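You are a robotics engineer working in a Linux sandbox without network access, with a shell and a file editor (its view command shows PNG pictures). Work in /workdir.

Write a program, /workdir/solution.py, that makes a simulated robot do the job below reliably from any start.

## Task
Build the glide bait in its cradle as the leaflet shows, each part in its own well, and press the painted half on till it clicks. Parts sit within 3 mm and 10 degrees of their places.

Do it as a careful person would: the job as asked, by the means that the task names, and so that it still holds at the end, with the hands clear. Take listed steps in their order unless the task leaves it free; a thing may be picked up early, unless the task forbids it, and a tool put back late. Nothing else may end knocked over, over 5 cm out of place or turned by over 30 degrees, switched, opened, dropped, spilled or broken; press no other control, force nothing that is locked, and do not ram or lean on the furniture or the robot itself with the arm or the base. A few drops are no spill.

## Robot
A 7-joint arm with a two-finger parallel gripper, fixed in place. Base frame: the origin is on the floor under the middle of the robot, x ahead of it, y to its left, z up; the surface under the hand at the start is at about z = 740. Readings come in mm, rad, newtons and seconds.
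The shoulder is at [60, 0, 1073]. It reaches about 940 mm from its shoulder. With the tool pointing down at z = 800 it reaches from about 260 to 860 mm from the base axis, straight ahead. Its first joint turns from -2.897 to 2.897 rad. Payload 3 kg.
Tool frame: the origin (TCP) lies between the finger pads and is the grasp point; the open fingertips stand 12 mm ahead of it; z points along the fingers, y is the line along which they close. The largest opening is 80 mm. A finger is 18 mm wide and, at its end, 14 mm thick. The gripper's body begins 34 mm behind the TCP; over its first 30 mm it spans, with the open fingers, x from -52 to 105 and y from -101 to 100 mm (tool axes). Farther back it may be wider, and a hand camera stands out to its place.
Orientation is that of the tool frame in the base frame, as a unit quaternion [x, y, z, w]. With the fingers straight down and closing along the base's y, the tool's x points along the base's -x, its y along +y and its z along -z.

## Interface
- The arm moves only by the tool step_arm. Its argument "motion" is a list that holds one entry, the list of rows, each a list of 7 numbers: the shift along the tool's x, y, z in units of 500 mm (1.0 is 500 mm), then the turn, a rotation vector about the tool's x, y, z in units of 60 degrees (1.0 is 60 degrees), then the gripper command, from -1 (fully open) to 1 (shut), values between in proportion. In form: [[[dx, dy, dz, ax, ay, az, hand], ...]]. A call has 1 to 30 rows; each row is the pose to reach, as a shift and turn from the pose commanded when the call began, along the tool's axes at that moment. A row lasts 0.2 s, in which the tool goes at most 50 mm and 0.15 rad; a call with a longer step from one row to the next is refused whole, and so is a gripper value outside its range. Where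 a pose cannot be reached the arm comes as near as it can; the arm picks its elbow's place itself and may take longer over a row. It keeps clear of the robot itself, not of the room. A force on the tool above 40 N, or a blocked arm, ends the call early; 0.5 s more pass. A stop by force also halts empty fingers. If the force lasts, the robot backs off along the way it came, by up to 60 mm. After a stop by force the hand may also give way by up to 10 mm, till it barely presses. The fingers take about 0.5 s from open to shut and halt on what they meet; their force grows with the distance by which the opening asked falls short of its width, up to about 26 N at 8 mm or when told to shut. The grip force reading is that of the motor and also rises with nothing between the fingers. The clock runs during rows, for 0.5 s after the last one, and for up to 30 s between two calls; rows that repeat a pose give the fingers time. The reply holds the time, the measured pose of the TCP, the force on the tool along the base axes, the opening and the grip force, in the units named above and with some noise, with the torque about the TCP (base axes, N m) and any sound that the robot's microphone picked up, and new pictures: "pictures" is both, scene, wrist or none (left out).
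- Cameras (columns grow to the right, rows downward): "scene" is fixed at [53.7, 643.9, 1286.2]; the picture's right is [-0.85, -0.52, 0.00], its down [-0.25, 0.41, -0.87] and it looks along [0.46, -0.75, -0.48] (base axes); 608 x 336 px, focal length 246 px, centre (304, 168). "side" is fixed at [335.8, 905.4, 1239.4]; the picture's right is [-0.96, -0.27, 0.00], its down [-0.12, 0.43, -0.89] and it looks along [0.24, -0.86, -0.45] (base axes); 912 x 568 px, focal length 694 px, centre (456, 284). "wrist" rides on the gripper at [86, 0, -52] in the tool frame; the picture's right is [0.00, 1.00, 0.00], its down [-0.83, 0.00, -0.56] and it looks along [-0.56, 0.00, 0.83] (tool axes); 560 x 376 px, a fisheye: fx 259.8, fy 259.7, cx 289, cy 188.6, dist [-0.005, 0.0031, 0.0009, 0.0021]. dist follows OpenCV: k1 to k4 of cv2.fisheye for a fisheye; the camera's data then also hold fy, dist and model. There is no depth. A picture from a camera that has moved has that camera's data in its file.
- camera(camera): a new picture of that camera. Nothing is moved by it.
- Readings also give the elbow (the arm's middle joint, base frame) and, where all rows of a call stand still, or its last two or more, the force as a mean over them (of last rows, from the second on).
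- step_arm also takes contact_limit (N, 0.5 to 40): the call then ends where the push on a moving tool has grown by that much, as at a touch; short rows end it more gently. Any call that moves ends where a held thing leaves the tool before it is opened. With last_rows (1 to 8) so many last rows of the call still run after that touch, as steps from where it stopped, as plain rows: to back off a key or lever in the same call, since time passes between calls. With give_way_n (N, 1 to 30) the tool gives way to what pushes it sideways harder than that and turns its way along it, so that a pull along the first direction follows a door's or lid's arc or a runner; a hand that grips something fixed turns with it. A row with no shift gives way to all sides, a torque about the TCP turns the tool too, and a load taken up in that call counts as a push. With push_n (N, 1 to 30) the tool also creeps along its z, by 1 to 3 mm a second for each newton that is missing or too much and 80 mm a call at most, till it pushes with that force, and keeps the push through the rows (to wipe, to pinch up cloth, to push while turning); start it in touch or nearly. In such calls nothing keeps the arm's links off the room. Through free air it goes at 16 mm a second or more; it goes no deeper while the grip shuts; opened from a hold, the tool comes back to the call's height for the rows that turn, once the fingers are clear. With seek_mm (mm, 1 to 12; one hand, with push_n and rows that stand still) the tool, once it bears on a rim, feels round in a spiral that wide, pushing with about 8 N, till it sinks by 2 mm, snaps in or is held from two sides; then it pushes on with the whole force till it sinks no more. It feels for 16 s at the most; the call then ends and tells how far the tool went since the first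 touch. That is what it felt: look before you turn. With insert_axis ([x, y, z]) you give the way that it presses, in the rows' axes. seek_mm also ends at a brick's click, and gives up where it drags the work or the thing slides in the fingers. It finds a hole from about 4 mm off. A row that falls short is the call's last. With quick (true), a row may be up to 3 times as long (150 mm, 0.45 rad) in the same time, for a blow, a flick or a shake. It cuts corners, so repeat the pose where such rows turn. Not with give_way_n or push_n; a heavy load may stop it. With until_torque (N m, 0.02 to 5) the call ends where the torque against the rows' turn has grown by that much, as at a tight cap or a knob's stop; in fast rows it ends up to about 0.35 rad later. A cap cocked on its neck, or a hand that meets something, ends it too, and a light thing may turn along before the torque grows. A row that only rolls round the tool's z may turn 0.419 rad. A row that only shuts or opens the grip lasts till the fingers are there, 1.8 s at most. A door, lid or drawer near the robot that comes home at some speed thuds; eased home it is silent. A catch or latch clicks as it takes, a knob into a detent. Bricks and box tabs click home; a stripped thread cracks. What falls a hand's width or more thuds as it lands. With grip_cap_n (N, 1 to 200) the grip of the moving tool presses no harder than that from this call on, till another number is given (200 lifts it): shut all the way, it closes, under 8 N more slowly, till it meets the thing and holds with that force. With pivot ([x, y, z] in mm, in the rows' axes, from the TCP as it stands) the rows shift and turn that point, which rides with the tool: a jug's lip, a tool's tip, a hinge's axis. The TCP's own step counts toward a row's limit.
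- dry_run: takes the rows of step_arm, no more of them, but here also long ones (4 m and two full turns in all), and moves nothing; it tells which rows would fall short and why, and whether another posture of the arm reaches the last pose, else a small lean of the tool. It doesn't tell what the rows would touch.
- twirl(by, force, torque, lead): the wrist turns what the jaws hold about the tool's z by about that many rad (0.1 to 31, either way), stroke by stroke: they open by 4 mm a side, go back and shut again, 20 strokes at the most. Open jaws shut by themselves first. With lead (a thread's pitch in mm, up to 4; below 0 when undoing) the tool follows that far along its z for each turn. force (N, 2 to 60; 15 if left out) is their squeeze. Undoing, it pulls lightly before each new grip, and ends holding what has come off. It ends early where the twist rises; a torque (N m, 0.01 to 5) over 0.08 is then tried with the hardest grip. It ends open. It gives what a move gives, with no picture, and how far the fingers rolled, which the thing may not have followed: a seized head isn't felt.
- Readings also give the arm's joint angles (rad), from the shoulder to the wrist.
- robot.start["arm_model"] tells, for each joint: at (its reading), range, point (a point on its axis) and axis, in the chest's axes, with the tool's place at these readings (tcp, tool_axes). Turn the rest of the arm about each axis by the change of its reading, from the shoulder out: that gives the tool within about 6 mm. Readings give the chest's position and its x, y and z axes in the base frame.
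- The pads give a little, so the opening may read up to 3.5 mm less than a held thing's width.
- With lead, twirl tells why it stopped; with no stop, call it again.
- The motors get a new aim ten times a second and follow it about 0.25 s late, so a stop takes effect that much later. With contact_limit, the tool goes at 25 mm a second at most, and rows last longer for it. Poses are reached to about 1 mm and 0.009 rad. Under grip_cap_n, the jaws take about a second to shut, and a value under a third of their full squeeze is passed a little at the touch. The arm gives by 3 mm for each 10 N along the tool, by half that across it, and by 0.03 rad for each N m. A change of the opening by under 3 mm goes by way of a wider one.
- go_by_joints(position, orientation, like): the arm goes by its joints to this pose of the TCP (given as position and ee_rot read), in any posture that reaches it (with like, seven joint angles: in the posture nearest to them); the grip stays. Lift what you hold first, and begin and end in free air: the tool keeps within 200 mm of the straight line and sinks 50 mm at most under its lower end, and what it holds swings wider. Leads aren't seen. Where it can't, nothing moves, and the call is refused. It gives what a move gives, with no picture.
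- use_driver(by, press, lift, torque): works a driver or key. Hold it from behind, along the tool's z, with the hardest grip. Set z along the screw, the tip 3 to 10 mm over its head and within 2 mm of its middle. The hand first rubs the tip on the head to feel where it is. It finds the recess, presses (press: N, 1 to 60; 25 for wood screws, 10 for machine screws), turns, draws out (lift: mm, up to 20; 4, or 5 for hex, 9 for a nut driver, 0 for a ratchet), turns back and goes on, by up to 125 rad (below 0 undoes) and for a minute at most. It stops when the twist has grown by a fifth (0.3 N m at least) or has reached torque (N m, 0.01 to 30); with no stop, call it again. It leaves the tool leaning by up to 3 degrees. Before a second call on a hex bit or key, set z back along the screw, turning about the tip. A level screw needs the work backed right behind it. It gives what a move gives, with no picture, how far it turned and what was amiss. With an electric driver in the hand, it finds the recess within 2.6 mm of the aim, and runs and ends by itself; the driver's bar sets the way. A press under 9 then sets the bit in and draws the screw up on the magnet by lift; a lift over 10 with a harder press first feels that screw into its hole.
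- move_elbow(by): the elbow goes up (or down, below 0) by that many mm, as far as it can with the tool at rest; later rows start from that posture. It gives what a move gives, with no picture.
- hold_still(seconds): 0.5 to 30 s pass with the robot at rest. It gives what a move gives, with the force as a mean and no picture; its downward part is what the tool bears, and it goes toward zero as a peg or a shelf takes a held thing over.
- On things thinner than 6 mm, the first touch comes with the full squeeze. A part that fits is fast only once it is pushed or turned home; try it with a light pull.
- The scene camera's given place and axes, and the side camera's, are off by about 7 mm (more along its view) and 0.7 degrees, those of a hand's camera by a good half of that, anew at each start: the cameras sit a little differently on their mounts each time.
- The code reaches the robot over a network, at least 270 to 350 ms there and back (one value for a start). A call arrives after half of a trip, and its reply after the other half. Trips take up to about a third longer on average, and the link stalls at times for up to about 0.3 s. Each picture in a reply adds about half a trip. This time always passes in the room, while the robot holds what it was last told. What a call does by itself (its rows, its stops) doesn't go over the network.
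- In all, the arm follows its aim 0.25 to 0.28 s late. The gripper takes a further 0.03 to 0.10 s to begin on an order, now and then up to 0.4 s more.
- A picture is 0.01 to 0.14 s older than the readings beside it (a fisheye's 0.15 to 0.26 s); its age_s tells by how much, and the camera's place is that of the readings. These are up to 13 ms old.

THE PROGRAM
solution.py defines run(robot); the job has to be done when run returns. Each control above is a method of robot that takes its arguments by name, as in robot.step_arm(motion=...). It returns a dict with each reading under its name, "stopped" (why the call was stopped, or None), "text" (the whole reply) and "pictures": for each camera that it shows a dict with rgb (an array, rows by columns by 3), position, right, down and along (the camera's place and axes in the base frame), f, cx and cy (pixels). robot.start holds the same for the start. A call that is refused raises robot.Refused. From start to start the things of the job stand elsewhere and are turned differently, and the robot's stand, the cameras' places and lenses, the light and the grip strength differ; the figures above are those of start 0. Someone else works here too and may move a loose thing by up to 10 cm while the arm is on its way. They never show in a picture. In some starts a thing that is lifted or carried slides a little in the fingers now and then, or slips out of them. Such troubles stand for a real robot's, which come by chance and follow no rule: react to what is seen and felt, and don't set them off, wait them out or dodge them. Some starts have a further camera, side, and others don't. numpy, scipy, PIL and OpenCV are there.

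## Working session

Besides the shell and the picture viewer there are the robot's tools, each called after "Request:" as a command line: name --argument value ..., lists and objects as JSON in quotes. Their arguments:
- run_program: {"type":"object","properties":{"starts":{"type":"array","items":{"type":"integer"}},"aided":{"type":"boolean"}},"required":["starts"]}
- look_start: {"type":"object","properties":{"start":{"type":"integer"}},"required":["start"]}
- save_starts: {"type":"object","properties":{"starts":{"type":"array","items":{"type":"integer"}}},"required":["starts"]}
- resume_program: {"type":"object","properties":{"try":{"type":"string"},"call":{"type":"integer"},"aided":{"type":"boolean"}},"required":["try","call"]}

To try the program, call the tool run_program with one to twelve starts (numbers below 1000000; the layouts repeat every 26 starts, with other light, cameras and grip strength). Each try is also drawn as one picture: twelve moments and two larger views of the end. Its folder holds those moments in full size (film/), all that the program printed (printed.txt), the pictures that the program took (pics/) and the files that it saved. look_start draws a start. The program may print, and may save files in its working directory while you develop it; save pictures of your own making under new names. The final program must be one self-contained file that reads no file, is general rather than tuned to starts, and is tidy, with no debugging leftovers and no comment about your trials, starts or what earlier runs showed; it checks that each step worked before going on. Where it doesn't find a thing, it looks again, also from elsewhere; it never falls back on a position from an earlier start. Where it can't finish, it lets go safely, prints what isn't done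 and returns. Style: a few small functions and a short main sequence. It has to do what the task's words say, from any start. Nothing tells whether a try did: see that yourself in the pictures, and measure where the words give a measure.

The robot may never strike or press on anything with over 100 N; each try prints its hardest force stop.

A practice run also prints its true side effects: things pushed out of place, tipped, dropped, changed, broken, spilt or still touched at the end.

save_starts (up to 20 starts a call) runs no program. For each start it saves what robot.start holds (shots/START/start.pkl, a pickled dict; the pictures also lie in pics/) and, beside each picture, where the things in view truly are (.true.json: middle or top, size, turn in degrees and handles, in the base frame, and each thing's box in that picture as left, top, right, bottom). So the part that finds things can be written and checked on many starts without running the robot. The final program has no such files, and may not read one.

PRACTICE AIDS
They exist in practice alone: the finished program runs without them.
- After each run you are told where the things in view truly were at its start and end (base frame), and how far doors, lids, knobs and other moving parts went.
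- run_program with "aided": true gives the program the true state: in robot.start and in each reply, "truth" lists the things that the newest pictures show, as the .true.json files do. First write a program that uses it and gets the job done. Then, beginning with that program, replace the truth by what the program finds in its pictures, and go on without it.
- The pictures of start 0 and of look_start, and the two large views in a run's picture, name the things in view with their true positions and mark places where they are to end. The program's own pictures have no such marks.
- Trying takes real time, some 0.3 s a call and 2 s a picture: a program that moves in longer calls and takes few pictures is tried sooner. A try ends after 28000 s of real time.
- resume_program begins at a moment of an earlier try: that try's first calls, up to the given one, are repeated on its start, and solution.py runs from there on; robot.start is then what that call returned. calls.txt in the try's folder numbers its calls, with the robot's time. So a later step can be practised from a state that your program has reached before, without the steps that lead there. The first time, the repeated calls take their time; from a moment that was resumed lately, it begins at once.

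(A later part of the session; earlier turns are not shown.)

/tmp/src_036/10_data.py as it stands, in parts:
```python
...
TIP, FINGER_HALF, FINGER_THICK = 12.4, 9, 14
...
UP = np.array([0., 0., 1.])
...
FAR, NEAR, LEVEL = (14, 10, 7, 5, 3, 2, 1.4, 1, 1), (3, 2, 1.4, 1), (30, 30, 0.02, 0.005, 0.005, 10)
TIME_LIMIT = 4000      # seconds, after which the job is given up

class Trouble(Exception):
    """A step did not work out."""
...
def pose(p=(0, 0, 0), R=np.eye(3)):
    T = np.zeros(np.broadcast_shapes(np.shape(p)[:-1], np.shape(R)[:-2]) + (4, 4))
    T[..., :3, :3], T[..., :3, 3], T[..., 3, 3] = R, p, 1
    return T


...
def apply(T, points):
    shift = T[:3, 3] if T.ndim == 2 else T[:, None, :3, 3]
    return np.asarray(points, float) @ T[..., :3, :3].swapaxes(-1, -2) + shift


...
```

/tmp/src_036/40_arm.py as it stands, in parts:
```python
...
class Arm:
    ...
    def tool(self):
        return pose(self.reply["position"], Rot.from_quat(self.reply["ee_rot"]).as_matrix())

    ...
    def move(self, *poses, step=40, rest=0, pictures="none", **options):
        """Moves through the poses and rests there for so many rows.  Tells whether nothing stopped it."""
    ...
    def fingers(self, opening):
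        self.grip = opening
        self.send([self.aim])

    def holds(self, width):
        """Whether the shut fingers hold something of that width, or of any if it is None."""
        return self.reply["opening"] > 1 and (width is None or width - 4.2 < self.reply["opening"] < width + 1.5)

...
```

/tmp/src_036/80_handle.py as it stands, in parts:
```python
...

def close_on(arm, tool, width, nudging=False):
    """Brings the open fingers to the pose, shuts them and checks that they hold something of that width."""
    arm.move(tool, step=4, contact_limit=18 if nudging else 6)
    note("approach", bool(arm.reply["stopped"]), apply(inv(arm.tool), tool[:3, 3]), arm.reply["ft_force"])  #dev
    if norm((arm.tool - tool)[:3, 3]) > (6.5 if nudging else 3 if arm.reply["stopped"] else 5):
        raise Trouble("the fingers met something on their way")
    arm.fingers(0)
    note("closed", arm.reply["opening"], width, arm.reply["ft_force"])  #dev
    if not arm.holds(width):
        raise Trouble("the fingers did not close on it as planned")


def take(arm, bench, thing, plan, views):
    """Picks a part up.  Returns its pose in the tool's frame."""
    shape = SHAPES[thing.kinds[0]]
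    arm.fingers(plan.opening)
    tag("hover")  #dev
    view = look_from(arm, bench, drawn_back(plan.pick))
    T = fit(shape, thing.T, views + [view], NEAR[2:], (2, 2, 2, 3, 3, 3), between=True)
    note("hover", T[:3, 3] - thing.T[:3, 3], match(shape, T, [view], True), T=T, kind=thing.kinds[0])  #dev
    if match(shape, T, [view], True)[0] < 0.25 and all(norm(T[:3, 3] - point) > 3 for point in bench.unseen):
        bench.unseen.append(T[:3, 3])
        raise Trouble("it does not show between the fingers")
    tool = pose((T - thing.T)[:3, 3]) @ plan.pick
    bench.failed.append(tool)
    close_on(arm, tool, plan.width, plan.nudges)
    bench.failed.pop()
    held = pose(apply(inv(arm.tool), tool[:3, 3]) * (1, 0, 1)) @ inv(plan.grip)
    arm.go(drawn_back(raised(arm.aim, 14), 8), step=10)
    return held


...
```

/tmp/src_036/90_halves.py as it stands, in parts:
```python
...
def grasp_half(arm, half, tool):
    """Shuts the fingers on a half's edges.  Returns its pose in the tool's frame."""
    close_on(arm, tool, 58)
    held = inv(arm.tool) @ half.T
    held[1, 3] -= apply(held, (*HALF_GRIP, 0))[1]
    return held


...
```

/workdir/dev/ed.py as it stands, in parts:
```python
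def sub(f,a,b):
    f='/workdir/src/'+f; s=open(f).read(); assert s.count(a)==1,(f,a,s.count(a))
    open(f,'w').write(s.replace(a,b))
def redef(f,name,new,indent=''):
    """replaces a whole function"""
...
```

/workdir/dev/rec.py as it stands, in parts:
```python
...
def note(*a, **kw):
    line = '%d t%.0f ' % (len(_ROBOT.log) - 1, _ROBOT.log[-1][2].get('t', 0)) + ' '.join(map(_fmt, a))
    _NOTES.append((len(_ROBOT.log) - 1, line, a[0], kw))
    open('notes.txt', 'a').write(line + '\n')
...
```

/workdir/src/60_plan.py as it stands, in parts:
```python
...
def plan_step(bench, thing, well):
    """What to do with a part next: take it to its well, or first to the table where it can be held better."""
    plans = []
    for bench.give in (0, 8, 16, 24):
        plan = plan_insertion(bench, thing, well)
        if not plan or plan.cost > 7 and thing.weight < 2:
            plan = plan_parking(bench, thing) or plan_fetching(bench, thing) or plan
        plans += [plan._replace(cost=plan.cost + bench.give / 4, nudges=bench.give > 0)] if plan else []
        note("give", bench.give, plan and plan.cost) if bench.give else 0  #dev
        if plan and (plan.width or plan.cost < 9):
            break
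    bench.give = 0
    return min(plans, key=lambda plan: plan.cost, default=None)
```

Request:
run_program --starts '[123,124,125,131,132,134,138,139,141,142,147,154]'

```text
start 123: the program ran to its end; ended at 1242 s after 397 calls; force stops 0; side effects: none; picture: runs/036_start123/film.png
truly, at the start (base frame, mm): lower bait half middle [661.0, -51.0, 765.0], turned -90.0 degrees; grey lead weight middle [489.0, -269.0, 746.0], turned 88.0 degrees; grey lead weight middle [495.0, -409.0, 746.0], turned -92.0 degrees; grey lead weight middle [717.0, -265.0, 758.0], turned -95.0 degrees; grey lead weight middle [649.0, -334.0, 758.0], turned -57.0 degrees; brass rattle middle [649.0, -446.0, 749.0], turned 18.0 degrees; brass rattle middle [775.0, -410.0, 758.0], turned 85.0 degrees; brass rattle middle [570.0, -363.0, 758.0], turned 152.0 degrees; blue dowel middle [776.0, -300.0, 758.0], turned 29.0 degrees; short hook hanger middle [547.0, -310.0, 754.0], turned -19.0 degrees; short hook hanger middle [541.0, -439.0, 752.0], turned 163.0 degrees; long line tie middle [578.0, -233.0, 758.0], turned 177.0 degrees; green back fin middle [757.0, 261.0, 754.0], turned -150.0 degrees; yellow back fin middle [632.0, 174.0, 758.0], turned -98.0 degrees; red belly fin middle [578.0, 216.0, 754.0], turned 96.0 degrees; orange tail fin middle [701.0, 362.0, 745.0], turned 16.0 degrees
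truly, at the end (base frame, mm): lower bait half middle [558.0, -50.0, 771.0], turned -89.0 degrees; grey lead weight middle [544.0, -30.0, 780.0], turned 178.0 degrees; grey lead weight middle [545.0, -70.0, 780.0], turned -84.0 degrees; grey lead weight middle [546.0, 30.0, 780.0], turned -67.0 degrees; grey lead weight middle [544.0, -10.0, 780.0], turned 4.0 degrees; brass rattle middle [564.0, -50.0, 780.0], turned 106.0 degrees; brass rattle middle [563.0, 10.0, 780.0], turned 167.0 degrees; brass rattle middle [557.0, -90.0, 780.0], turned -135.0 degrees; blue dowel middle [556.0, -130.0, 780.0], turned 105.0 degrees; short hook hanger middle [529.0, 10.0, 780.0], turned -89.0 degrees; short hook hanger middle [530.0, -50.0, 780.0], turned 91.0 degrees; long line tie middle [554.0, 84.0, 780.0], turned -90.0 degrees; green back fin middle [592.0, -17.0, 779.0], turned -89.0 degrees; yellow back fin middle [587.0, -83.0, 779.0], turned -90.0 degrees; red belly fin middle [532.0, -117.0, 779.0], turned -90.0 degrees; orange tail fin middle [555.0, -193.0, 780.0], turned -89.0 degrees
Done: the glide bait is built and has clicked shut.
calls 397 pictures 196 cpu 245 wall 1820 sim 1241.7

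start 124: the program ran to its end; ended at 1029 s after 350 calls; force stops 0; side effects: none; picture: runs/036_start124/film.png
truly, at the start (base frame, mm): lower bait half middle [661.0, 149.0, 765.0], turned -90.0 degrees; grey lead weight middle [590.0, -91.0, 758.0], turned -115.0 degrees; grey lead weight middle [650.0, -82.0, 758.0], turned 53.0 degrees; grey lead weight middle [584.0, -45.0, 758.0], turned 75.0 degrees; grey lead weight middle [520.0, -49.0, 758.0], turned 50.0 degrees; brass rattle middle [512.0, -138.0, 758.0], turned -145.0 degrees; brass rattle middle [557.0, -144.0, 758.0], turned -145.0 degrees; brass rattle middle [761.0, -292.0, 749.0], turned -78.0 degrees; blue dowel middle [612.0, 52.0, 758.0], turned -92.0 degrees; blue dowel middle [455.0, -67.0, 749.0], turned 135.0 degrees; short hook hanger middle [626.0, -300.0, 749.0], turned -58.0 degrees; short hook hanger middle [550.0, -203.0, 754.0], turned -60.0 degrees; long line tie middle [643.0, -241.0, 749.0], turned -172.0 degrees; green back fin middle [584.0, 587.0, 745.0], turned 27.0 degrees; yellow back fin middle [738.0, 548.0, 745.0], turned -33.0 degrees; red belly fin middle [766.0, 451.0, 754.0], turned 88.0 degrees
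truly, at the end (base frame, mm): lower bait half middle [561.0, 149.0, 771.0], turned -88.0 degrees; grey lead weight middle [547.0, 169.0, 780.0], turned -87.0 degrees; grey lead weight middle [547.0, 229.0, 780.0], turned 109.0 degrees; grey lead weight middle [548.0, 130.0, 780.0], turned 69.0 degrees; grey lead weight middle [546.0, 189.0, 780.0], turned 95.0 degrees; brass rattle middle [567.0, 150.0, 780.0], turned -60.0 degrees; brass rattle middle [565.0, 209.0, 780.0], turned -105.0 degrees; brass rattle middle [561.0, 110.0, 780.0], turned 17.0 degrees; blue dowel middle [560.0, 69.0, 780.0], turned -13.0 degrees; blue dowel middle [558.0, 247.0, 780.0], turned 166.0 degrees; short hook hanger middle [533.0, 149.0, 780.0], turned -88.0 degrees; short hook hanger middle [531.0, 209.0, 780.0], turned -89.0 degrees; long line tie middle [554.0, 284.0, 780.0], turned -88.0 degrees; green back fin middle [593.0, 184.0, 780.0], turned -88.0 degrees; yellow back fin middle [590.0, 117.0, 779.0], turned -88.0 degrees; red belly fin middle [537.0, 82.0, 779.0], turned -88.0 degrees
Done: the glide bait is built and has clicked shut.
calls 350 pictures 172 cpu 151 wall 1480 sim 1028.4

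start 125: the program ran to its end; ended at 1217 s after 406 calls; force stops 0; side effects: none; picture: runs/036_start125/film.png
truly, at the start (base frame, mm): lower bait half middle [433.0, 573.0, 765.0], turned -45.0 degrees; grey lead weight middle [566.0, 235.0, 758.0], turned -167.0 degrees; grey lead weight middle [617.0, 516.0, 758.0], turned 166.0 degrees; grey lead weight middle [684.0, 320.0, 758.0], turned -147.0 degrees; grey lead weight middle [761.0, 277.0, 749.0], turned 74.0 degrees; brass rattle middle [661.0, 207.0, 749.0], turned 52.0 degrees; brass rattle middle [750.0, 412.0, 758.0], turned 148.0 degrees; brass rattle middle [598.0, 325.0, 758.0], turned -21.0 degrees; blue dowel middle [533.0, 380.0, 758.0], turned -24.0 degrees; blue dowel middle [714.0, 513.0, 749.0], turned -93.0 degrees; short hook hanger middle [676.0, 480.0, 754.0], turned -9.0 degrees; short hook hanger middle [651.0, 257.0, 749.0], turned -95.0 degrees; long line tie middle [682.0, 396.0, 758.0], turned -57.0 degrees; green back fin middle [258.0, 677.0, 754.0], turned -110.0 degrees; yellow back fin middle [136.0, 773.0, 754.0], turned 4.0 degrees; red belly fin middle [198.0, 626.0, 754.0], turned 150.0 degrees
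truly, at the end (base frame, mm): lower bait half middle [360.0, 500.0, 771.0], turned -45.0 degrees; grey lead weight middle [321.0, 519.0, 780.0], turned -121.0 degrees; grey lead weight middle [295.0, 549.0, 780.0], turned 180.0 degrees; grey lead weight middle [335.0, 505.0, 780.0], turned -91.0 degrees; grey lead weight middle [365.0, 477.0, 780.0], turned 119.0 degrees; brass rattle middle [322.0, 547.0, 780.0], turned 119.0 degrees; brass rattle middle [364.0, 505.0, 780.0], turned 150.0 degrees; brass rattle middle [387.0, 471.0, 780.0], turned 89.0 degrees; blue dowel middle [414.0, 441.0, 780.0], turned 60.0 degrees; blue dowel middle [291.0, 571.0, 780.0], turned 8.0 degrees; short hook hanger middle [339.0, 480.0, 780.0], turned -45.0 degrees; short hook hanger middle [297.0, 523.0, 780.0], turned -45.0 degrees; long line tie middle [264.0, 594.0, 780.0], turned -45.0 degrees; green back fin middle [360.0, 547.0, 779.0], turned -46.0 degrees; yellow back fin middle [403.0, 497.0, 779.0], turned -46.0 degrees; red belly fin middle [388.0, 434.0, 779.0], turned -46.0 degrees
Done: the glide bait is built and has clicked shut.
calls 406 pictures 193 cpu 204 wall 1804 sim 1217.2

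start 131: the program ran to its end; ended at 2664 s after 489 calls; force stops 0; side effects: none; picture: runs/036_start131/film.png
truly, at the start (base frame, mm): lower bait half middle [656.0, 254.0, 765.0], turned -90.0 degrees; grey lead weight middle [835.0, -34.0, 749.0], turned -154.0 degrees; grey lead weight middle [567.0, -67.0, 758.0], turned -174.0 degrees; grey lead weight middle [769.0, -164.0, 758.0], turned 18.0 degrees; grey lead weight middle [760.0, -31.0, 758.0], turned 44.0 degrees; brass rattle middle [512.0, -221.0, 749.0], turned 92.0 degrees; brass rattle middle [587.0, -31.0, 758.0], turned -118.0 degrees; brass rattle middle [543.0, -22.0, 758.0], turned -52.0 degrees; blue dowel middle [700.0, -92.0, 758.0], turned 51.0 degrees; blue dowel middle [583.0, -185.0, 749.0], turned -91.0 degrees; short hook hanger middle [661.0, -83.0, 754.0], turned 112.0 degrees; short hook hanger middle [666.0, -233.0, 749.0], turned -79.0 degrees; long line tie middle [506.0, -170.0, 749.0], turned -104.0 degrees; green back fin middle [727.0, 396.0, 758.0], turned -14.0 degrees; yellow back fin middle [528.0, 615.0, 745.0], turned 74.0 degrees; red belly fin middle [648.0, 484.0, 758.0], turned -96.0 degrees
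truly, at the end (base frame, mm): lower bait half middle [559.0, 200.0, 771.0], turned -90.0 degrees; grey lead weight middle [868.0, -33.0, 749.0], turned 6.0 degrees; grey lead weight middle [545.0, 241.0, 780.0], turned -99.0 degrees; grey lead weight middle [545.0, 220.0, 780.0], turned 103.0 degrees; grey lead weight middle [547.0, 280.0, 780.0], turned 145.0 degrees; brass rattle middle [512.0, -221.0, 749.0], turned 92.0 degrees; brass rattle middle [587.0, -31.0, 758.0], turned -118.0 degrees; brass rattle middle [543.0, -22.0, 758.0], turned -52.0 degrees; blue dowel middle [700.0, -92.0, 758.0], turned 51.0 degrees; blue dowel middle [583.0, -185.0, 749.0], turned -91.0 degrees; short hook hanger middle [661.0, -83.0, 754.0], turned 112.0 degrees; short hook hanger middle [666.0, -233.0, 749.0], turned -79.0 degrees; long line tie middle [506.0, -170.0, 749.0], turned -104.0 degrees; green back fin middle [727.0, 396.0, 758.0], turned -14.0 degrees; yellow back fin middle [528.0, 615.0, 745.0], turned 74.0 degrees; red belly fin middle [648.0, 484.0, 758.0], turned -96.0 degrees
weight: the fingers did not close on it as planned
weight: the fingers have no room
weight: the fingers have no room
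weight: the fingers have no room
e 1634, in fill_all
    fill(arm, bench, well)
    ~~~~^^^^^^^^^^^^^^^^^^
  File "solution.py", line 1617, in fill
    thing, views = find(arm, bench, well[0])
                   ~~~~^^^^^^^^^^^^^^^^^^^^^
  File "solution.py", line 1342, in find
    views = locate(arm, bench, thing)
  File "solution.py", line 1318, in locate
    views.append(look_from(arm, bench, tool))
                 ~~~~~~~~~^^^^^^^^^^^^^^^^^^
  File "solution.py", line 1219, in look_from
    travel(arm, bench, tool, rest=4, pictures="wrist", **options)
    ~~~~~~^^^^^^^^^^^^^^^^^^^^^^^^^^^^^^^^^^^^^^^^^^^^^^^^^^^^^^^
  File "solution.py", line 1211, in travel
    if arm.go(*route(bench, arm.aim, end, arm.reply["opening"], **carried), step=step, rest=rest, pictures=pictures):
       ~~~~~~^^^^^^^^^^^^^^^^^^^^^^^^^^^^^^^^^^^^^^^^^^^^^^^^^^^^^^^^^^^^^^^^^^^^^^^^^^^^^^^^^^^^^^^^^^^^^^^^^^^^^^^
  File "solution.py", line 696, in go
    arrived = self.move(*poses, rest=rest, **options)
  File "solution.py", line 691, in move
    return self.send(steps, pictures=pictures, **options)
           ~~~~~~~~~^^^^^^^^^^^^^^^^^^^^^^^^^^^^^^^^^^^^^
  File "solution.py", line 672, in send
    self.reply = self.robot.step_arm(motion=[rows.tolist()], **options)
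                 ~~~~~~~~~~~~~~~~~~~^^^^^^^^^^^^^^^^^^^^^^^^^^^^^^^^^^^
  File "solution.py", line 1853, in call
    if _tm.time() - s.t0 > _WALL: raise RuntimeError('wall cap')
                                  ^^^^^^^^^^^^^^^^^^^^^^^^^^^^^^
RuntimeError: wall cap

calls 489 pictures 420 cpu 1539 wall 4017 sim 2663.6

start 132: the program ran to its end; ended at 1186 s after 378 calls; force stops 0; side effects: none; picture: runs/036_start132/film.png
truly, at the start (base frame, mm): lower bait half middle [468.0, 537.0, 765.0], turned -45.0 degrees; grey lead weight middle [610.0, 214.0, 758.0], turned 4.0 degrees; grey lead weight middle [569.0, 374.0, 758.0], turned 103.0 degrees; grey lead weight middle [835.0, 286.0, 749.0], turned 144.0 degrees; grey lead weight middle [496.0, 307.0, 758.0], turned 74.0 degrees; brass rattle middle [691.0, 306.0, 758.0], turned 175.0 degrees; brass rattle middle [624.0, 241.0, 758.0], turned -174.0 degrees; brass rattle middle [743.0, 351.0, 758.0], turned 36.0 degrees; blue dowel middle [658.0, 328.0, 758.0], turned 89.0 degrees; blue dowel middle [708.0, 418.0, 758.0], turned -86.0 degrees; short hook hanger middle [704.0, 191.0, 749.0], turned 161.0 degrees; short hook hanger middle [709.0, 374.0, 754.0], turned -74.0 degrees; long line tie middle [763.0, 268.0, 744.0], turned 103.0 degrees; green back fin middle [300.0, 694.0, 754.0], turned -100.0 degrees; yellow back fin middle [148.0, 734.0, 754.0], turned 125.0 degrees; red belly fin middle [250.0, 728.0, 758.0], turned 147.0 degrees
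truly, at the end (base frame, mm): lower bait half middle [395.0, 465.0, 771.0], turned -45.0 degrees; grey lead weight middle [357.0, 484.0, 780.0], turned 64.0 degrees; grey lead weight middle [330.0, 514.0, 780.0], turned 74.0 degrees; grey lead weight middle [399.0, 442.0, 780.0], turned -148.0 degrees; grey lead weight middle [371.0, 470.0, 780.0], turned 122.0 degrees; brass rattle middle [422.0, 436.0, 780.0], turned -102.0 degrees; brass rattle middle [399.0, 470.0, 780.0], turned -100.0 degrees; brass rattle middle [357.0, 512.0, 780.0], turned 168.0 degrees; blue dowel middle [448.0, 406.0, 780.0], turned 148.0 degrees; blue dowel middle [326.0, 535.0, 780.0], turned -26.0 degrees; short hook hanger middle [332.0, 488.0, 780.0], turned -45.0 degrees; short hook hanger middle [374.0, 446.0, 780.0], turned -45.0 degrees; long line tie middle [298.0, 558.0, 780.0], turned -45.0 degrees; green back fin middle [395.0, 513.0, 779.0], turned -45.0 degrees; yellow back fin middle [438.0, 461.0, 779.0], turned -46.0 degrees; red belly fin middle [423.0, 399.0, 779.0], turned -46.0 degrees
tie: the fingers met something on their way
Done: the glide bait is built and has clicked shut.
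calls 378 pictures 187 cpu 244 wall 1754 sim 1186.2

start 134: the program ran to its end; ended at 1282 s after 409 calls; force stops 0; side effects: none; picture: runs/036_start134/film.png
truly, at the start (base frame, mm): lower bait half middle [661.0, 199.0, 765.0], turned -90.0 degrees; grey lead weight middle [580.0, -13.0, 758.0], turned 135.0 degrees; grey lead weight middle [770.0, 33.0, 758.0], turned 155.0 degrees; grey lead weight middle [541.0, -131.0, 758.0], turned -70.0 degrees; grey lead weight middle [589.0, 16.0, 758.0], turned -119.0 degrees; brass rattle middle [784.0, -17.0, 758.0], turned 60.0 degrees; brass rattle middle [713.0, -70.0, 758.0], turned 158.0 degrees; brass rattle middle [760.0, -147.0, 758.0], turned 81.0 degrees; blue dowel middle [691.0, -11.0, 758.0], turned -152.0 degrees; blue dowel middle [500.0, -186.0, 749.0], turned 29.0 degrees; short hook hanger middle [742.0, -11.0, 754.0], turned 48.0 degrees; short hook hanger middle [700.0, -124.0, 754.0], turned 85.0 degrees; long line tie middle [647.0, -2.0, 758.0], turned -47.0 degrees; green back fin middle [714.0, 576.0, 750.0], turned -86.0 degrees; yellow back fin middle [734.0, 457.0, 754.0], turned -104.0 degrees; red belly fin middle [689.0, 390.0, 754.0], turned 76.0 degrees
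truly, at the end (base frame, mm): lower bait half middle [558.0, 200.0, 771.0], turned -90.0 degrees; grey lead weight middle [547.0, 281.0, 780.0], turned 154.0 degrees; grey lead weight middle [545.0, 240.0, 780.0], turned -129.0 degrees; grey lead weight middle [545.0, 181.0, 780.0], turned -45.0 degrees; grey lead weight middle [545.0, 220.0, 780.0], turned -145.0 degrees; brass rattle middle [565.0, 260.0, 780.0], turned 165.0 degrees; brass rattle middle [557.0, 160.0, 780.0], turned -135.0 degrees; brass rattle middle [565.0, 200.0, 780.0], turned 165.0 degrees; blue dowel middle [555.0, 120.0, 780.0], turned -105.0 degrees; blue dowel middle [559.0, 298.0, 780.0], turned 74.0 degrees; short hook hanger middle [530.0, 201.0, 780.0], turned -90.0 degrees; short hook hanger middle [530.0, 261.0, 780.0], turned -90.0 degrees; long line tie middle [556.0, 335.0, 780.0], turned -90.0 degrees; green back fin middle [593.0, 233.0, 779.0], turned -90.0 degrees; yellow back fin middle [587.0, 167.0, 779.0], turned -90.0 degrees; red belly fin middle [532.0, 133.0, 779.0], turned -89.0 degrees
Done: the glide bait is built and has clicked shut.
calls 409 pictures 213 cpu 267 wall 1886 sim 1281.5

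start 138: the program ran to its end; ended at 1130 s after 386 calls; force stops 1, the hardest at 40 N; side effects: none; picture: runs/036_start138/film.png
truly, at the start (base frame, mm): lower bait half middle [661.0, 199.0, 765.0], turned -90.0 degrees; grey lead weight middle [561.0, -276.0, 749.0], turned 145.0 degrees; grey lead weight middle [519.0, -46.0, 758.0], turned -81.0 degrees; grey lead weight middle [647.0, -109.0, 758.0], turned -43.0 degrees; grey lead weight middle [577.0, -35.0, 758.0], turned -172.0 degrees; brass rattle middle [491.0, -80.0, 746.0], turned 90.0 degrees; brass rattle middle [660.0, 1.0, 758.0], turned -157.0 degrees; brass rattle middle [655.0, -279.0, 749.0], turned -78.0 degrees; blue dowel middle [747.0, -202.0, 749.0], turned 124.0 degrees; blue dowel middle [777.0, -117.0, 758.0], turned -86.0 degrees; short hook hanger middle [686.0, -98.0, 754.0], turned -112.0 degrees; short hook hanger middle [735.0, 28.0, 754.0], turned -176.0 degrees; long line tie middle [676.0, -50.0, 758.0], turned -139.0 degrees; green back fin middle [709.0, 413.0, 758.0], turned -99.0 degrees; yellow back fin middle [611.0, 438.0, 754.0], turned -164.0 degrees; red belly fin middle [724.0, 573.0, 750.0], turned 21.0 degrees
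truly, at the end (base frame, mm): lower bait half middle [558.0, 199.0, 771.0], turned -90.0 degrees; grey lead weight middle [544.0, 219.0, 780.0], turned -145.0 degrees; grey lead weight middle [545.0, 179.0, 780.0], turned -44.0 degrees; grey lead weight middle [545.0, 280.0, 780.0], turned -3.0 degrees; grey lead weight middle [544.0, 240.0, 780.0], turned -144.0 degrees; brass rattle middle [563.0, 259.0, 780.0], turned -135.0 degrees; brass rattle middle [557.0, 160.0, 780.0], turned -135.0 degrees; brass rattle middle [564.0, 199.0, 780.0], turned 45.0 degrees; blue dowel middle [557.0, 297.0, 780.0], turned -155.0 degrees; blue dowel middle [556.0, 120.0, 780.0], turned -15.0 degrees; short hook hanger middle [529.0, 199.0, 780.0], turned -89.0 degrees; short hook hanger middle [529.0, 259.0, 780.0], turned -90.0 degrees; long line tie middle [554.0, 333.0, 780.0], turned -90.0 degrees; green back fin middle [592.0, 233.0, 779.0], turned -90.0 degrees; yellow back fin middle [586.0, 166.0, 779.0], turned -90.0 degrees; red belly fin middle [532.0, 132.0, 779.0], turned -88.0 degrees
Done: the glide bait is built and has clicked shut.
calls 386 pictures 179 cpu 162 wall 1581 sim 1129.4

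start 139: the program ran to its end; ended at 1410 s after 472 calls; force stops 0; side effects: none; picture: runs/036_start139/film.png
truly, at the start (base frame, mm): lower bait half middle [468.0, 537.0, 765.0], turned -45.0 degrees; grey lead weight middle [762.0, 255.0, 749.0], turned -111.0 degrees; grey lead weight middle [750.0, 321.0, 758.0], turned 45.0 degrees; grey lead weight middle [759.0, 189.0, 749.0], turned -27.0 degrees; grey lead weight middle [660.0, 155.0, 749.0], turned 98.0 degrees; brass rattle middle [661.0, 456.0, 758.0], turned -142.0 degrees; brass rattle middle [670.0, 494.0, 758.0], turned 179.0 degrees; brass rattle middle [742.0, 421.0, 758.0], turned 131.0 degrees; blue dowel middle [779.0, 285.0, 749.0], turned -162.0 degrees; blue dowel middle [647.0, 377.0, 758.0], turned 106.0 degrees; short hook hanger middle [631.0, 319.0, 754.0], turned -136.0 degrees; short hook hanger middle [705.0, 378.0, 754.0], turned 140.0 degrees; long line tie middle [601.0, 173.0, 749.0], turned 113.0 degrees; green back fin middle [331.0, 744.0, 754.0], turned -179.0 degrees; yellow back fin middle [221.0, 640.0, 754.0], turned -59.0 degrees; red belly fin middle [186.0, 711.0, 754.0], turned -168.0 degrees
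truly, at the end (base frame, mm): lower bait half middle [395.0, 465.0, 771.0], turned -45.0 degrees; grey lead weight middle [371.0, 469.0, 780.0], turned -24.0 degrees; grey lead weight middle [330.0, 513.0, 780.0], turned 89.0 degrees; grey lead weight middle [400.0, 441.0, 780.0], turned 39.0 degrees; grey lead weight middle [357.0, 483.0, 780.0], turned 154.0 degrees; brass rattle middle [400.0, 469.0, 780.0], turned -60.0 degrees; brass rattle middle [422.0, 436.0, 780.0], turned -90.0 degrees; brass rattle middle [357.0, 511.0, 780.0], turned 135.0 degrees; blue dowel middle [325.0, 534.0, 780.0], turned 90.0 degrees; blue dowel middle [449.0, 406.0, 780.0], turned 150.0 degrees; short hook hanger middle [332.0, 487.0, 780.0], turned -45.0 degrees; short hook hanger middle [375.0, 445.0, 780.0], turned -45.0 degrees; long line tie middle [298.0, 558.0, 780.0], turned -45.0 degrees; green back fin middle [396.0, 512.0, 779.0], turned -45.0 degrees; yellow back fin middle [438.0, 461.0, 779.0], turned -45.0 degrees; red belly fin middle [424.0, 398.0, 779.0], turned -45.0 degrees
lower half: stopped in row 8: the held thing left the tool; the commanded pose is now the measured one
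weight: it does not show between the fingers
dowel: stopped in row 12: the held thing left the tool; the commanded pose is now the measured one
dowel: the fingers did not close on it as planned
tail fin: stopped in row 12: the held thing left the tool; the commanded pose is now the measured one
Done: the glide bait is built and has clicked shut.
calls 472 pictures 253 cpu 209 wall 1898 sim 1410.3

start 141: the program ran to its end; ended at 1217 s after 389 calls; force stops 0; side effects: none; picture: runs/036_start141/film.png
truly, at the start (base frame, mm): lower bait half middle [503.0, 502.0, 765.0], turned -45.0 degrees; grey lead weight middle [666.0, 157.0, 758.0], turned -33.0 degrees; grey lead weight middle [694.0, 412.0, 758.0], turned -28.0 degrees; grey lead weight middle [739.0, 172.0, 749.0], turned 179.0 degrees; brass rattle middle [724.0, 424.0, 758.0], turned -179.0 degrees; brass rattle middle [632.0, 399.0, 758.0], turned 141.0 degrees; brass rattle middle [825.0, 123.0, 749.0], turned 103.0 degrees; blue dowel middle [569.0, 226.0, 758.0], turned 137.0 degrees; short hook hanger middle [533.0, 247.0, 749.0], turned 65.0 degrees; short hook hanger middle [620.0, 316.0, 758.0], turned 76.0 degrees; long line tie middle [597.0, 261.0, 758.0], turned 113.0 degrees; green back fin middle [292.0, 821.0, 750.0], turned -165.0 degrees; yellow back fin middle [316.0, 623.0, 758.0], turned -66.0 degrees; red belly fin middle [382.0, 699.0, 758.0], turned 114.0 degrees; orange tail fin middle [211.0, 760.0, 748.0], turned 38.0 degrees; upper bait half middle [568.0, 567.0, 765.0], turned -45.0 degrees
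truly, at the end (base frame, mm): lower bait half middle [430.0, 429.0, 771.0], turned -45.0 degrees; grey lead weight middle [392.0, 448.0, 780.0], turned 26.0 degrees; grey lead weight middle [365.0, 477.0, 780.0], turned 15.0 degrees; grey lead weight middle [435.0, 406.0, 780.0], turned -90.0 degrees; brass rattle middle [434.0, 434.0, 780.0], turned -90.0 degrees; brass rattle middle [392.0, 476.0, 780.0], turned -104.0 degrees; blue dowel middle [484.0, 371.0, 780.0], turned -176.0 degrees; short hook hanger middle [410.0, 409.0, 780.0], turned -45.0 degrees; short hook hanger middle [367.0, 451.0, 780.0], turned -45.0 degrees; long line tie middle [333.0, 522.0, 780.0], turned -45.0 degrees; green back fin middle [430.0, 477.0, 779.0], turned -45.0 degrees; yellow back fin middle [473.0, 426.0, 779.0], turned -46.0 degrees; red belly fin middle [459.0, 363.0, 779.0], turned -45.0 degrees; orange tail fin middle [529.0, 325.0, 780.0], turned -44.0 degrees; upper bait half middle [430.0, 429.0, 787.0], turned -45.0 degrees; bait cradle middle [429.0, 427.0, 763.0], turned -45.0 degrees
Done: the glide bait is built and has clicked shut.
calls 389 pictures 202 cpu 258 wall 1844 sim 1216.4

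start 142: the program ran to its end; ended at 1076 s after 349 calls; force stops 0; side effects: none; picture: runs/036_start142/film.png
truly, at the start (base frame, mm): lower bait half middle [503.0, 502.0, 765.0], turned -45.0 degrees; grey lead weight middle [692.0, 182.0, 758.0], turned -44.0 degrees; grey lead weight middle [775.0, 443.0, 749.0], turned 125.0 degrees; grey lead weight middle [597.0, 283.0, 758.0], turned -110.0 degrees; grey lead weight middle [627.0, 375.0, 758.0], turned -146.0 degrees; brass rattle middle [798.0, 353.0, 758.0], turned 137.0 degrees; brass rattle middle [733.0, 198.0, 749.0], turned -105.0 degrees; brass rattle middle [694.0, 141.0, 746.0], turned -135.0 degrees; blue dowel middle [589.0, 172.0, 749.0], turned 49.0 degrees; short hook hanger middle [700.0, 267.0, 754.0], turned -89.0 degrees; short hook hanger middle [760.0, 232.0, 750.0], turned 77.0 degrees; long line tie middle [730.0, 302.0, 758.0], turned -28.0 degrees; green back fin middle [236.0, 588.0, 754.0], turned 125.0 degrees; yellow back fin middle [161.0, 796.0, 745.0], turned -27.0 degrees; red belly fin middle [252.0, 726.0, 754.0], turned 18.0 degrees; orange tail fin middle [339.0, 771.0, 758.0], turned 89.0 degrees
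truly, at the end (base frame, mm): lower bait half middle [430.0, 430.0, 771.0], turned -45.0 degrees; grey lead weight middle [392.0, 449.0, 780.0], turned 17.0 degrees; grey lead weight middle [435.0, 406.0, 780.0], turned 152.0 degrees; grey lead weight middle [406.0, 435.0, 780.0], turned -74.0 degrees; grey lead weight middle [365.0, 478.0, 780.0], turned -121.0 degrees; brass rattle middle [434.0, 434.0, 780.0], turned 121.0 degrees; brass rattle middle [458.0, 401.0, 780.0], turned -30.0 degrees; brass rattle middle [392.0, 477.0, 780.0], turned -87.0 degrees; blue dowel middle [361.0, 500.0, 780.0], turned 90.0 degrees; short hook hanger middle [367.0, 453.0, 780.0], turned -45.0 degrees; short hook hanger middle [410.0, 410.0, 780.0], turned -45.0 degrees; long line tie middle [333.0, 523.0, 780.0], turned -45.0 degrees; green back fin middle [431.0, 478.0, 779.0], turned -44.0 degrees; yellow back fin middle [474.0, 427.0, 779.0], turned -45.0 degrees; red belly fin middle [459.0, 364.0, 779.0], turned -45.0 degrees; orange tail fin middle [529.0, 326.0, 780.0], turned -45.0 degrees
Done: the glide bait is built and has clicked shut.
calls 349 pictures 175 cpu 217 wall 1564 sim 1075.5

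start 147: the program ran to its end; ended at 1028 s after 352 calls; force stops 0; side effects: none; picture: runs/036_start147/film.png
truly, at the start (base frame, mm): lower bait half middle [711.0, 99.0, 765.0], turned -90.0 degrees; grey lead weight middle [639.0, -87.0, 758.0], turned -71.0 degrees; grey lead weight middle [818.0, -163.0, 758.0], turned 59.0 degrees; grey lead weight middle [763.0, -132.0, 758.0], turned -142.0 degrees; grey lead weight middle [820.0, -99.0, 758.0], turned 162.0 degrees; brass rattle middle [539.0, -171.0, 749.0], turned 92.0 degrees; brass rattle middle [704.0, -185.0, 758.0], turned 151.0 degrees; brass rattle middle [538.0, -236.0, 746.0], turned -90.0 degrees; blue dowel middle [586.0, -125.0, 758.0], turned -34.0 degrees; blue dowel middle [706.0, -128.0, 758.0], turned 119.0 degrees; short hook hanger middle [641.0, -186.0, 758.0], turned 180.0 degrees; short hook hanger middle [755.0, -217.0, 754.0], turned 49.0 degrees; long line tie middle [791.0, -315.0, 749.0], turned -133.0 degrees; green back fin middle [689.0, 384.0, 758.0], turned -78.0 degrees; yellow back fin middle [626.0, 431.0, 754.0], turned -92.0 degrees; red belly fin middle [781.0, 336.0, 758.0], turned 104.0 degrees
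truly, at the end (base frame, mm): lower bait half middle [608.0, 100.0, 771.0], turned -90.0 degrees; grey lead weight middle [595.0, 80.0, 780.0], turned -76.0 degrees; grey lead weight middle [595.0, 120.0, 780.0], turned 134.0 degrees; grey lead weight middle [597.0, 181.0, 780.0], turned -108.0 degrees; grey lead weight middle [595.0, 141.0, 780.0], turned -117.0 degrees; brass rattle middle [615.0, 101.0, 780.0], turned 165.0 degrees; brass rattle middle [607.0, 60.0, 780.0], turned -155.0 degrees; brass rattle middle [615.0, 161.0, 780.0], turned 105.0 degrees; blue dowel middle [605.0, 20.0, 780.0], turned 15.0 degrees; blue dowel middle [609.0, 198.0, 780.0], turned 135.0 degrees; short hook hanger middle [580.0, 161.0, 780.0], turned -90.0 degrees; short hook hanger middle [580.0, 101.0, 780.0], turned -91.0 degrees; long line tie middle [606.0, 235.0, 780.0], turned -90.0 degrees; green back fin middle [642.0, 134.0, 779.0], turned -90.0 degrees; yellow back fin middle [636.0, 67.0, 779.0], turned -91.0 degrees; red belly fin middle [582.0, 33.0, 779.0], turned -90.0 degrees
Done: the glide bait is built and has clicked shut.
calls 352 pictures 175 cpu 152 wall 1470 sim 1027.6

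start 154: the program ran to its end; ended at 1064 s after 362 calls; force stops 0; side effects: none; picture: runs/036_start154/film.png
truly, at the start (base frame, mm): lower bait half middle [397.0, 608.0, 765.0], turned -45.0 degrees; grey lead weight middle [566.0, 279.0, 758.0], turned -25.0 degrees; grey lead weight middle [628.0, 287.0, 746.0], turned -135.0 degrees; grey lead weight middle [433.0, 380.0, 758.0], turned -167.0 degrees; grey lead weight middle [564.0, 383.0, 758.0], turned 88.0 degrees; brass rattle middle [681.0, 560.0, 749.0], turned 166.0 degrees; brass rattle middle [513.0, 376.0, 758.0], turned -138.0 degrees; brass rattle middle [483.0, 370.0, 758.0], turned -28.0 degrees; blue dowel middle [499.0, 419.0, 758.0], turned -33.0 degrees; blue dowel middle [716.0, 264.0, 749.0], turned -132.0 degrees; short hook hanger middle [518.0, 325.0, 754.0], turned -43.0 degrees; short hook hanger middle [591.0, 218.0, 749.0], turned -124.0 degrees; long line tie middle [662.0, 499.0, 758.0], turned 97.0 degrees; green back fin middle [144.0, 644.0, 750.0], turned 140.0 degrees; yellow back fin middle [240.0, 732.0, 754.0], turned -144.0 degrees; red belly fin middle [189.0, 816.0, 754.0], turned -119.0 degrees
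truly, at the end (base frame, mm): lower bait half middle [324.0, 536.0, 771.0], turned -45.0 degrees; grey lead weight middle [259.0, 585.0, 780.0], turned 17.0 degrees; grey lead weight middle [300.0, 541.0, 780.0], turned -88.0 degrees; grey lead weight middle [329.0, 512.0, 780.0], turned -150.0 degrees; grey lead weight middle [286.0, 555.0, 780.0], turned 111.0 degrees; brass rattle middle [286.0, 583.0, 780.0], turned 41.0 degrees; brass rattle middle [352.0, 507.0, 780.0], turned -89.0 degrees; brass rattle middle [329.0, 541.0, 780.0], turned 59.0 degrees; blue dowel middle [378.0, 477.0, 780.0], turned 42.0 degrees; blue dowel middle [254.0, 606.0, 780.0], turned -60.0 degrees; short hook hanger middle [261.0, 559.0, 780.0], turned -45.0 degrees; short hook hanger middle [304.0, 516.0, 780.0], turned -45.0 degrees; long line tie middle [227.0, 629.0, 780.0], turned -45.0 degrees; green back fin middle [325.0, 584.0, 779.0], turned -45.0 degrees; yellow back fin middle [368.0, 533.0, 779.0], turned -45.0 degrees; red belly fin middle [353.0, 470.0, 779.0], turned -45.0 degrees
Done: the glide bait is built and has clicked shut.
calls 362 pictures 178 cpu 163 wall 1542 sim 1063.5
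```

```bash
cd /workdir; for r in 036_start131 032_start105 031_start79 031_start27; do echo == $r; grep -h -A12 " give " runs/$r/notes.txt | grep "give\|plan\|approach\|closed\|TROUB" | head -12 | cut -c1-170; done; grep -h " see .*weight \[2[23]" runs/036_start131/notes.txt | head -5 | cut -c1-150; grep -n -A12 "^def equals" src/*.py; python3 dev/brief.py 036_start123 | grep hanger | cut -c1-200
```

```text
== 036_start131
108 t418 give 8 11.59
108 t418 plan (weight 20 -14) park 13.59 12 20.00 lean 45.00 45.00 grip [13.7  0.   8.1]
111 t434 approach False [-3.1  1.1  4.2] (-5.20 0.10 9.30)
112 t435 closed 0.30 12 (-0.20 -0.20 -0.30)
112 t435 TROUBLE weight the fingers did not close on it as planned [230.9 261.7 -21. ]
178 t683 give 8 None
178 t683 give 16 None
178 t683 give 24 None
178 t683 TROUBLE weight the fingers have no room [219.4 258.7  69.1]
220 t880 give 8 None
220 t880 give 16 None
220 t880 give 24 None
== 032_start105
101 t340 give 8 12.06
101 t340 give 16 5.85
101 t340 plan (weight 20 -14) insert 9.85 12 20.00 lean 30.00 30.00 grip [-9.4  0.  12.3]
105 t363 approach True [ 6.3 -1.5 14.8] (-2.10 -0.50 4.90)
105 t363 TROUBLE weight the fingers met something on their way [229.9 264.4  -1.5]
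123 t494 give 8 14.64
123 t494 give 16 6.64
123 t494 plan (weight 20 -14) park 10.64 12 20.00 lean 30.00 30.00 grip [-10.7   0.   10.5]
127 t516 approach False [0.5 0.2 1.4] (-0.50 -1.90 3.10)
128 t518 closed 10.40 12 (0.20 1.60 2.80)
== 031_start79
58 t205 give 8 12.79
58 t205 give 16 3.65
58 t205 plan (weight -80 -13) park 7.65 12 20.00 lean 30.00 30.00 grip [-10.7   0.   10.5]
67 t237 approach False [ 0.66 -0.37  0.31] (0.50 0.40 0.20)
68 t238 closed 10.40 12 (-0.70 0.50 -0.10)
== 031_start27
57 t196 give 8 12.55
57 t196 give 16 4.57
57 t196 plan (weight -80 -13) park 8.57 12 20.00 lean 30.00 30.00 grip [-11.4   0.    7.7]
66 t228 approach False [ 6.5 -1.2  9.3] (-5.30 1.80 17.40)
71 t246 give 8 15.65
71 t246 give 16 6.62
71 t246 plan (weight -80 -13) park 10.62 12 20.00 lean 30.00 30.00 grip [-10.7   0.   10.5]
80 t276 approach False [ 2.3 -0.5  4.2] (-3.70 0.70 7.60)
81 t277 closed 10.40 12 (-1.80 0.30 5.80)
57 t215 see (weight hanger tie) 0.65 weight [230.  200.9 -20.7] up [ 0.   -0.01  1.  ] 0.69 [ 0.1 -0. ]
108 t418 see (weight hanger tie dowel) 0.33 weight [233.  275.6 -29. ] up [-0.02  0.02  1.  ] 0.75 [ 0. -0.]
178 t683 see (weight hanger tie) 0.14 weight [232.3 308.2 -30. ] up [ 0.02 -0.03  1.  ] 0.75 [ 0.1 -0. ]
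182 t711 see (weight) 0.30 weight [232.3 308.4 -29.8] up [ 0.02 -0.01  1.  ] 0.85 [-0.   0.1]
220 t880 see (weight hanger tie) 0.14 weight [231.9 308.4 -29.9] up [0.03 0.01 1.  ] 0.72 [ 0.1 -0. ]
src/20_shape.py:73:def equals(kind):
src/20_shape.py-74-    """The turns that leave a part as it was."""
src/20_shape.py-75-    if kind in RADII:
src/20_shape.py-76-        turn, flip = grid(np.arange(0, 360, 15), [0, 180]).T
src/20_shape.py-77-        return pose(R=rot(z=turn) @ rot(y=flip))
src/20_shape.py-78-    return pose(R=np.array([rot()] + {"hanger": [rot(y=180)], "tie": [rot(x=180)]}.get(kind, [])))
src/20_shape.py-79-
src/20_shape.py-80-
src/20_shape.py-81-def well_outline(kind, x, y):
src/20_shape.py-82-    return circle(RADII[kind] + 0.3, 20, (x, y)) if kind in RADII else rectangle(x - 6.3, x + 6.3, y - 3.3, y + 3.3)
src/20_shape.py-83-
src/20_shape.py-84-
src/20_shape.py-85-def face_shape(wells):
82 0.52 hanger [250.8 -9.8 -20.9] u[0. 0.39 0.92] 0.79
203 0.52 hanger [250.9 -10. -21.] u[0. 0.4 0.92] 0.74 |insert 3.40 6 14 lean 22.97 0 hov0.62 w5.00 L-0.1 S0.7/.64
224 0.29 hanger [388.4 -18.9 -36.1] u[-0.04 -1. -0.] 0.68 |park 0.63 12 20 lean 0 0 hov0.71 w10.90 L4.1
235 2 hanger [90.5 -160.9 -36.] u[-0.02 -1. 0.01] 0.74 |park 11.25 12 20 lean 48 36 hov0.78 w10.40 ih(1.01 .50>.75) L4.6
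246 2 hanger [3.7 -162.7 -30.1] u[-0.02 0.38 0.92] 0.66 |insert 3.41 6 18 lean 16.07 6 hov0.71 w5.00 L0.7 S0.5/.63
```

```bash
cd /workdir; python3 - <<'E'
exec(open('/workdir/dev/ed.py').read())
redef('80_handle.py','close_on','''def approach(arm, tool):
    """Brings the open fingers to the pose."""
    arm.move(tool, step=4, contact_limit=6)
    note("approach", bool(arm.reply["stopped"]), apply(inv(arm.tool), tool[:3, 3]), arm.reply["ft_force"])  #dev
    if norm((arm.tool - tool)[:3, 3]) > (3 if arm.reply["stopped"] else 5):
        raise Trouble("the fingers met something on their way")


def nudge_in(arm, tool, peg):
    """Brings the open fingers to the pose while the hand nudges back what is in its way.  If they stay short, the
    pads must still reach over the middle of the peg, or they would squeeze it away."""
    arm.move(tool, step=3, rest=2, contact_limit=18)
    note("approach", bool(arm.reply["stopped"]), apply(inv(arm.tool), tool[:3, 3]), arm.reply["ft_force"])  #dev
    x, _, z = apply(inv(arm.tool) @ peg, np.arange(-7.5, 8)[:, None] * UP).T
    if norm((arm.tool - tool)[:3, 3]) > (7 if ((abs(x) < FINGER_HALF - 0.5) & (z < TIP - 0.7)).any() else 2):
        raise Trouble("the fingers did not get far enough")


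def close_on(arm, width):
    """Shuts the fingers and checks that they hold something of that width."""
    arm.fingers(0)
    note("closed", arm.reply["opening"], width, arm.reply["ft_force"])  #dev
    if not arm.holds(width):
        raise Trouble("the fingers did not close on it as planned")
''')
sub('80_handle.py','''    close_on(arm, tool, plan.width, plan.nudges)
''','''    if plan.nudges:
        thing.weight = 1      # it is worth several tries
        nudge_in(arm, tool, T)
    else:
        approach(arm, tool)
    close_on(arm, plan.width)
''')
sub('90_halves.py','''    close_on(arm, tool, 58)''','''    approach(arm, tool)
    close_on(arm, 58)''')
sub('60_plan.py','if plan and (plan.width or plan.cost < 9):','if plan and (plan.width and not bench.give or plan.cost < 9):')
sub('10_data.py','TIME_LIMIT = 4000','TIME_LIMIT = 3200')
E
sed -n 1,52p src/80_handle.py | grep -n "^def\|^$" | tr '\n' ' '; cat src/20_shape.py | sed -n 1,72p; grep -n -A32 "^def fit" src/3*.py | cut -d- -f3- ; grep -n -A10 "^def match" src/3*.py | cut -d- -f3-
```

```text
2:def drawn_back(tool, by=25): 4: 5: 6:def approach(arm, tool): 12: 13: 14:def nudge_in(arm, tool, peg): 22: 23: 24:def close_on(arm, width): 30: 31: 32:def take(arm, bench, thing, plan, views): # ------------------------------------------------------------------------------------------------- shapes
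class Shape:
    """A thing as points on its edges.  Each row: point, tangent, the two faces' normals, tube radius, length and
    whether the edge counts only where it is the outline."""

    def __init__(self, step, painted=False):
        self.step, self.painted, self.rows, self.core, self.plate = step, painted, np.zeros((0, 15)), None, None

    def line(self, a, b, face=UP, other=UP, radius=0., rim=False):
        length = norm(b - a)
        n = max(1, round(length / self.step))
        rest = np.r_[(b - a) / length, face, other, radius, length / n, rim]
        self.rows = np.vstack([self.rows] + [np.r_[a + (b - a) * (k + 0.5) / n, rest] for k in range(n)])

    def loop(self, xy, z, slopes=(90, 90), rim=False, closed=True):
        """A level edge round an anticlockwise polygon, between faces whose normals rise by the given slopes."""
        points = at_height(xy, z)
        for a, b in zip(points if closed else points[:-1], np.roll(points, -1, 0)):
            out = unit(np.cross(b - a, UP))
            self.line(a, b, *[out * np.cos(s) + UP * np.sin(s) for s in np.radians(slopes)], rim=rim)

    def tube(self, points, radius):
        for a, b in zip(points[:-1], points[1:]):
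            self.line(a, b, radius=radius)
            self.line(a, b, radius=-radius)

    @property
    def points(self):
        return self.rows[:, :3]

    def edges(self, T, eye):
        """Points, tangents and seen lengths of the edges that show from the eye when the thing stands at T."""
        eye = apply(inv(T), eye)
        P, tangent, face, other, (radius, length, rim) = (*np.split(self.rows[:, :12], 4, 1), self.rows[:, 12:].T)
        ray = unit(eye - P)
        across = np.cross(tangent, ray)
        P = P + radius[:, None] * unit(across)
        a, b = np.sum(face * ray, 1) > 0, np.sum(other * ray, 1) > 0
        shows = (radius != 0) | np.where(rim > 0, a != b, a | b)
        if self.core is not None:
            shows &= ~behind_box(P, eye, -self.core, self.core)
        if self.plate is not None:
            reach = (np.mean(PLATE_Z) - P[:, 2]) / ray[:, 2]
            shows &= (reach * abs(ray[:, 2]) < 1) | ~inside(self.plate, (P + ray * reach[:, None])[:, :2])
        return apply(T, P[shows]), tangent[shows] @ T[:3, :3].T, (length * norm(across, axis=1))[shows]


def part_shape(kind):
    shape, c = Shape(1.6), CHAMFER
    if kind in RADII:
        r = RADII[kind]
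        outer, inner = circle(r, 4 * r), circle(r - c, 4 * r)
        shape.tube(np.array([(0, 0, c - 9.), (0, 0, 9 - c)]), r)
    else:
        outer, inner = rectangle(-6, 6, -3, 3), rectangle(c - 6, 6 - c, c - 3, 3 - c)
        shape.core = np.array([5.7, 2.7, 9 - c])
        for x, y in outer:
            shape.line(np.array([x, y, c - 9]), np.array([x, y, 9 - c]), (np.sign(x), 0, 0), (0, np.sign(y), 0))
    for end in (1, -1):
        shape.loop(inner, end * 9, (end * 90, end * 45))
        shape.loop(outer, end * (9 - c), (end * 45, 0))
    if kind in WIRES:
        root, middle = np.array(WIRES[kind], float)
        shape.tube(at_height([root, middle + unit(root - middle) * (EYE_R + WIRE_R)], WIRE_Z), WIRE_R)
        shape.tube(at_height(circle(EYE_R, 14, middle)[np.arange(15) % 14], WIRE_Z), WIRE_R)
    if kind in PLATES:
        shape.plate = np.array(PLATES[kind], float)
        for z, slope in zip(PLATE_Z, (-90, 90)):
            shape.loop(shape.plate, z, (slope, 0), rim=True, closed=False)
    return shape


src/30_view.py:118:def fit(shape, T, views, reaches, spread, axes=np.eye(3), calibrate=False, between=False):
    """Moves the pose T till the shape's edges lie on those of the pictures.  `spread` tells how far T may be off,
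    in mm and degrees along the given axes of the thing's frame.  With `calibrate` the camera's mount is fitted too."""
    first, size, axes = T, 12 if calibrate else 6, np.kron(np.eye(2), axes)
    prior = np.eye(size) / 100
    prior[:6, :6] = axes / np.square(spread) @ axes.T
    for reach in np.repeat(reaches, 3):
        back = inv(T) @ first
        H, g = prior, prior[:, :6] @ np.r_[back[:3, 3], rotvec(back)]
        for view in (view.plain if shape.painted else view for view in views):
            P, uv, normals, pull, length = seen_edges(shape, T, view, between)
            if len(P) < 4:
                continue
            offsets, firm = edge_offsets(view, uv, normals, reach)
            J = np.hstack([sign * np.hstack([pull @ F[:3, :3], np.radians(np.cross(P - F[:3, 3], pull) @ F[:3, :3])])
                           for sign, F in ((1, T), (-1, view.camera))[:size // 6]])
            weights = firm * length / 6 / (reach ** 2 + offsets ** 2)
            H, g = H + J.T * weights @ J, g + J.T * weights @ offsets
        step = np.linalg.solve(H, g)
        T = T @ pose(step[:3], rot(*step[3:6]))
        if calibrate:
            views[0].mount[:] = views[0].mount @ pose(step[6:9], rot(*step[9:]))
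    return T


def match(shape, T, views, between=False):
    """How much of the shape's edges the pictures bear out: the share, and the length in pixels."""
    found, total = 0, 1e-9
    for view in (view.plain if shape.painted else view for view in views):
        _, uv, normals, _, length = seen_edges(shape, T, view, between)
        if len(uv):
            found += edginess(view.edge_strength(uv[:, None], normals[:, None]))[:, 0] @ length
            total += length.sum()
src/30_view.py:143:def match(shape, T, views, between=False):
    """How much of the shape's edges the pictures bear out: the share, and the length in pixels."""
    found, total = 0, 1e-9
    for view in (view.plain if shape.painted else view for view in views):
        _, uv, normals, _, length = seen_edges(shape, T, view, between)
        if len(uv):
            found += edginess(view.edge_strength(uv[:, None], normals[:, None]))[:, 0] @ length
            total += length.sum()
    return found / total, total
```

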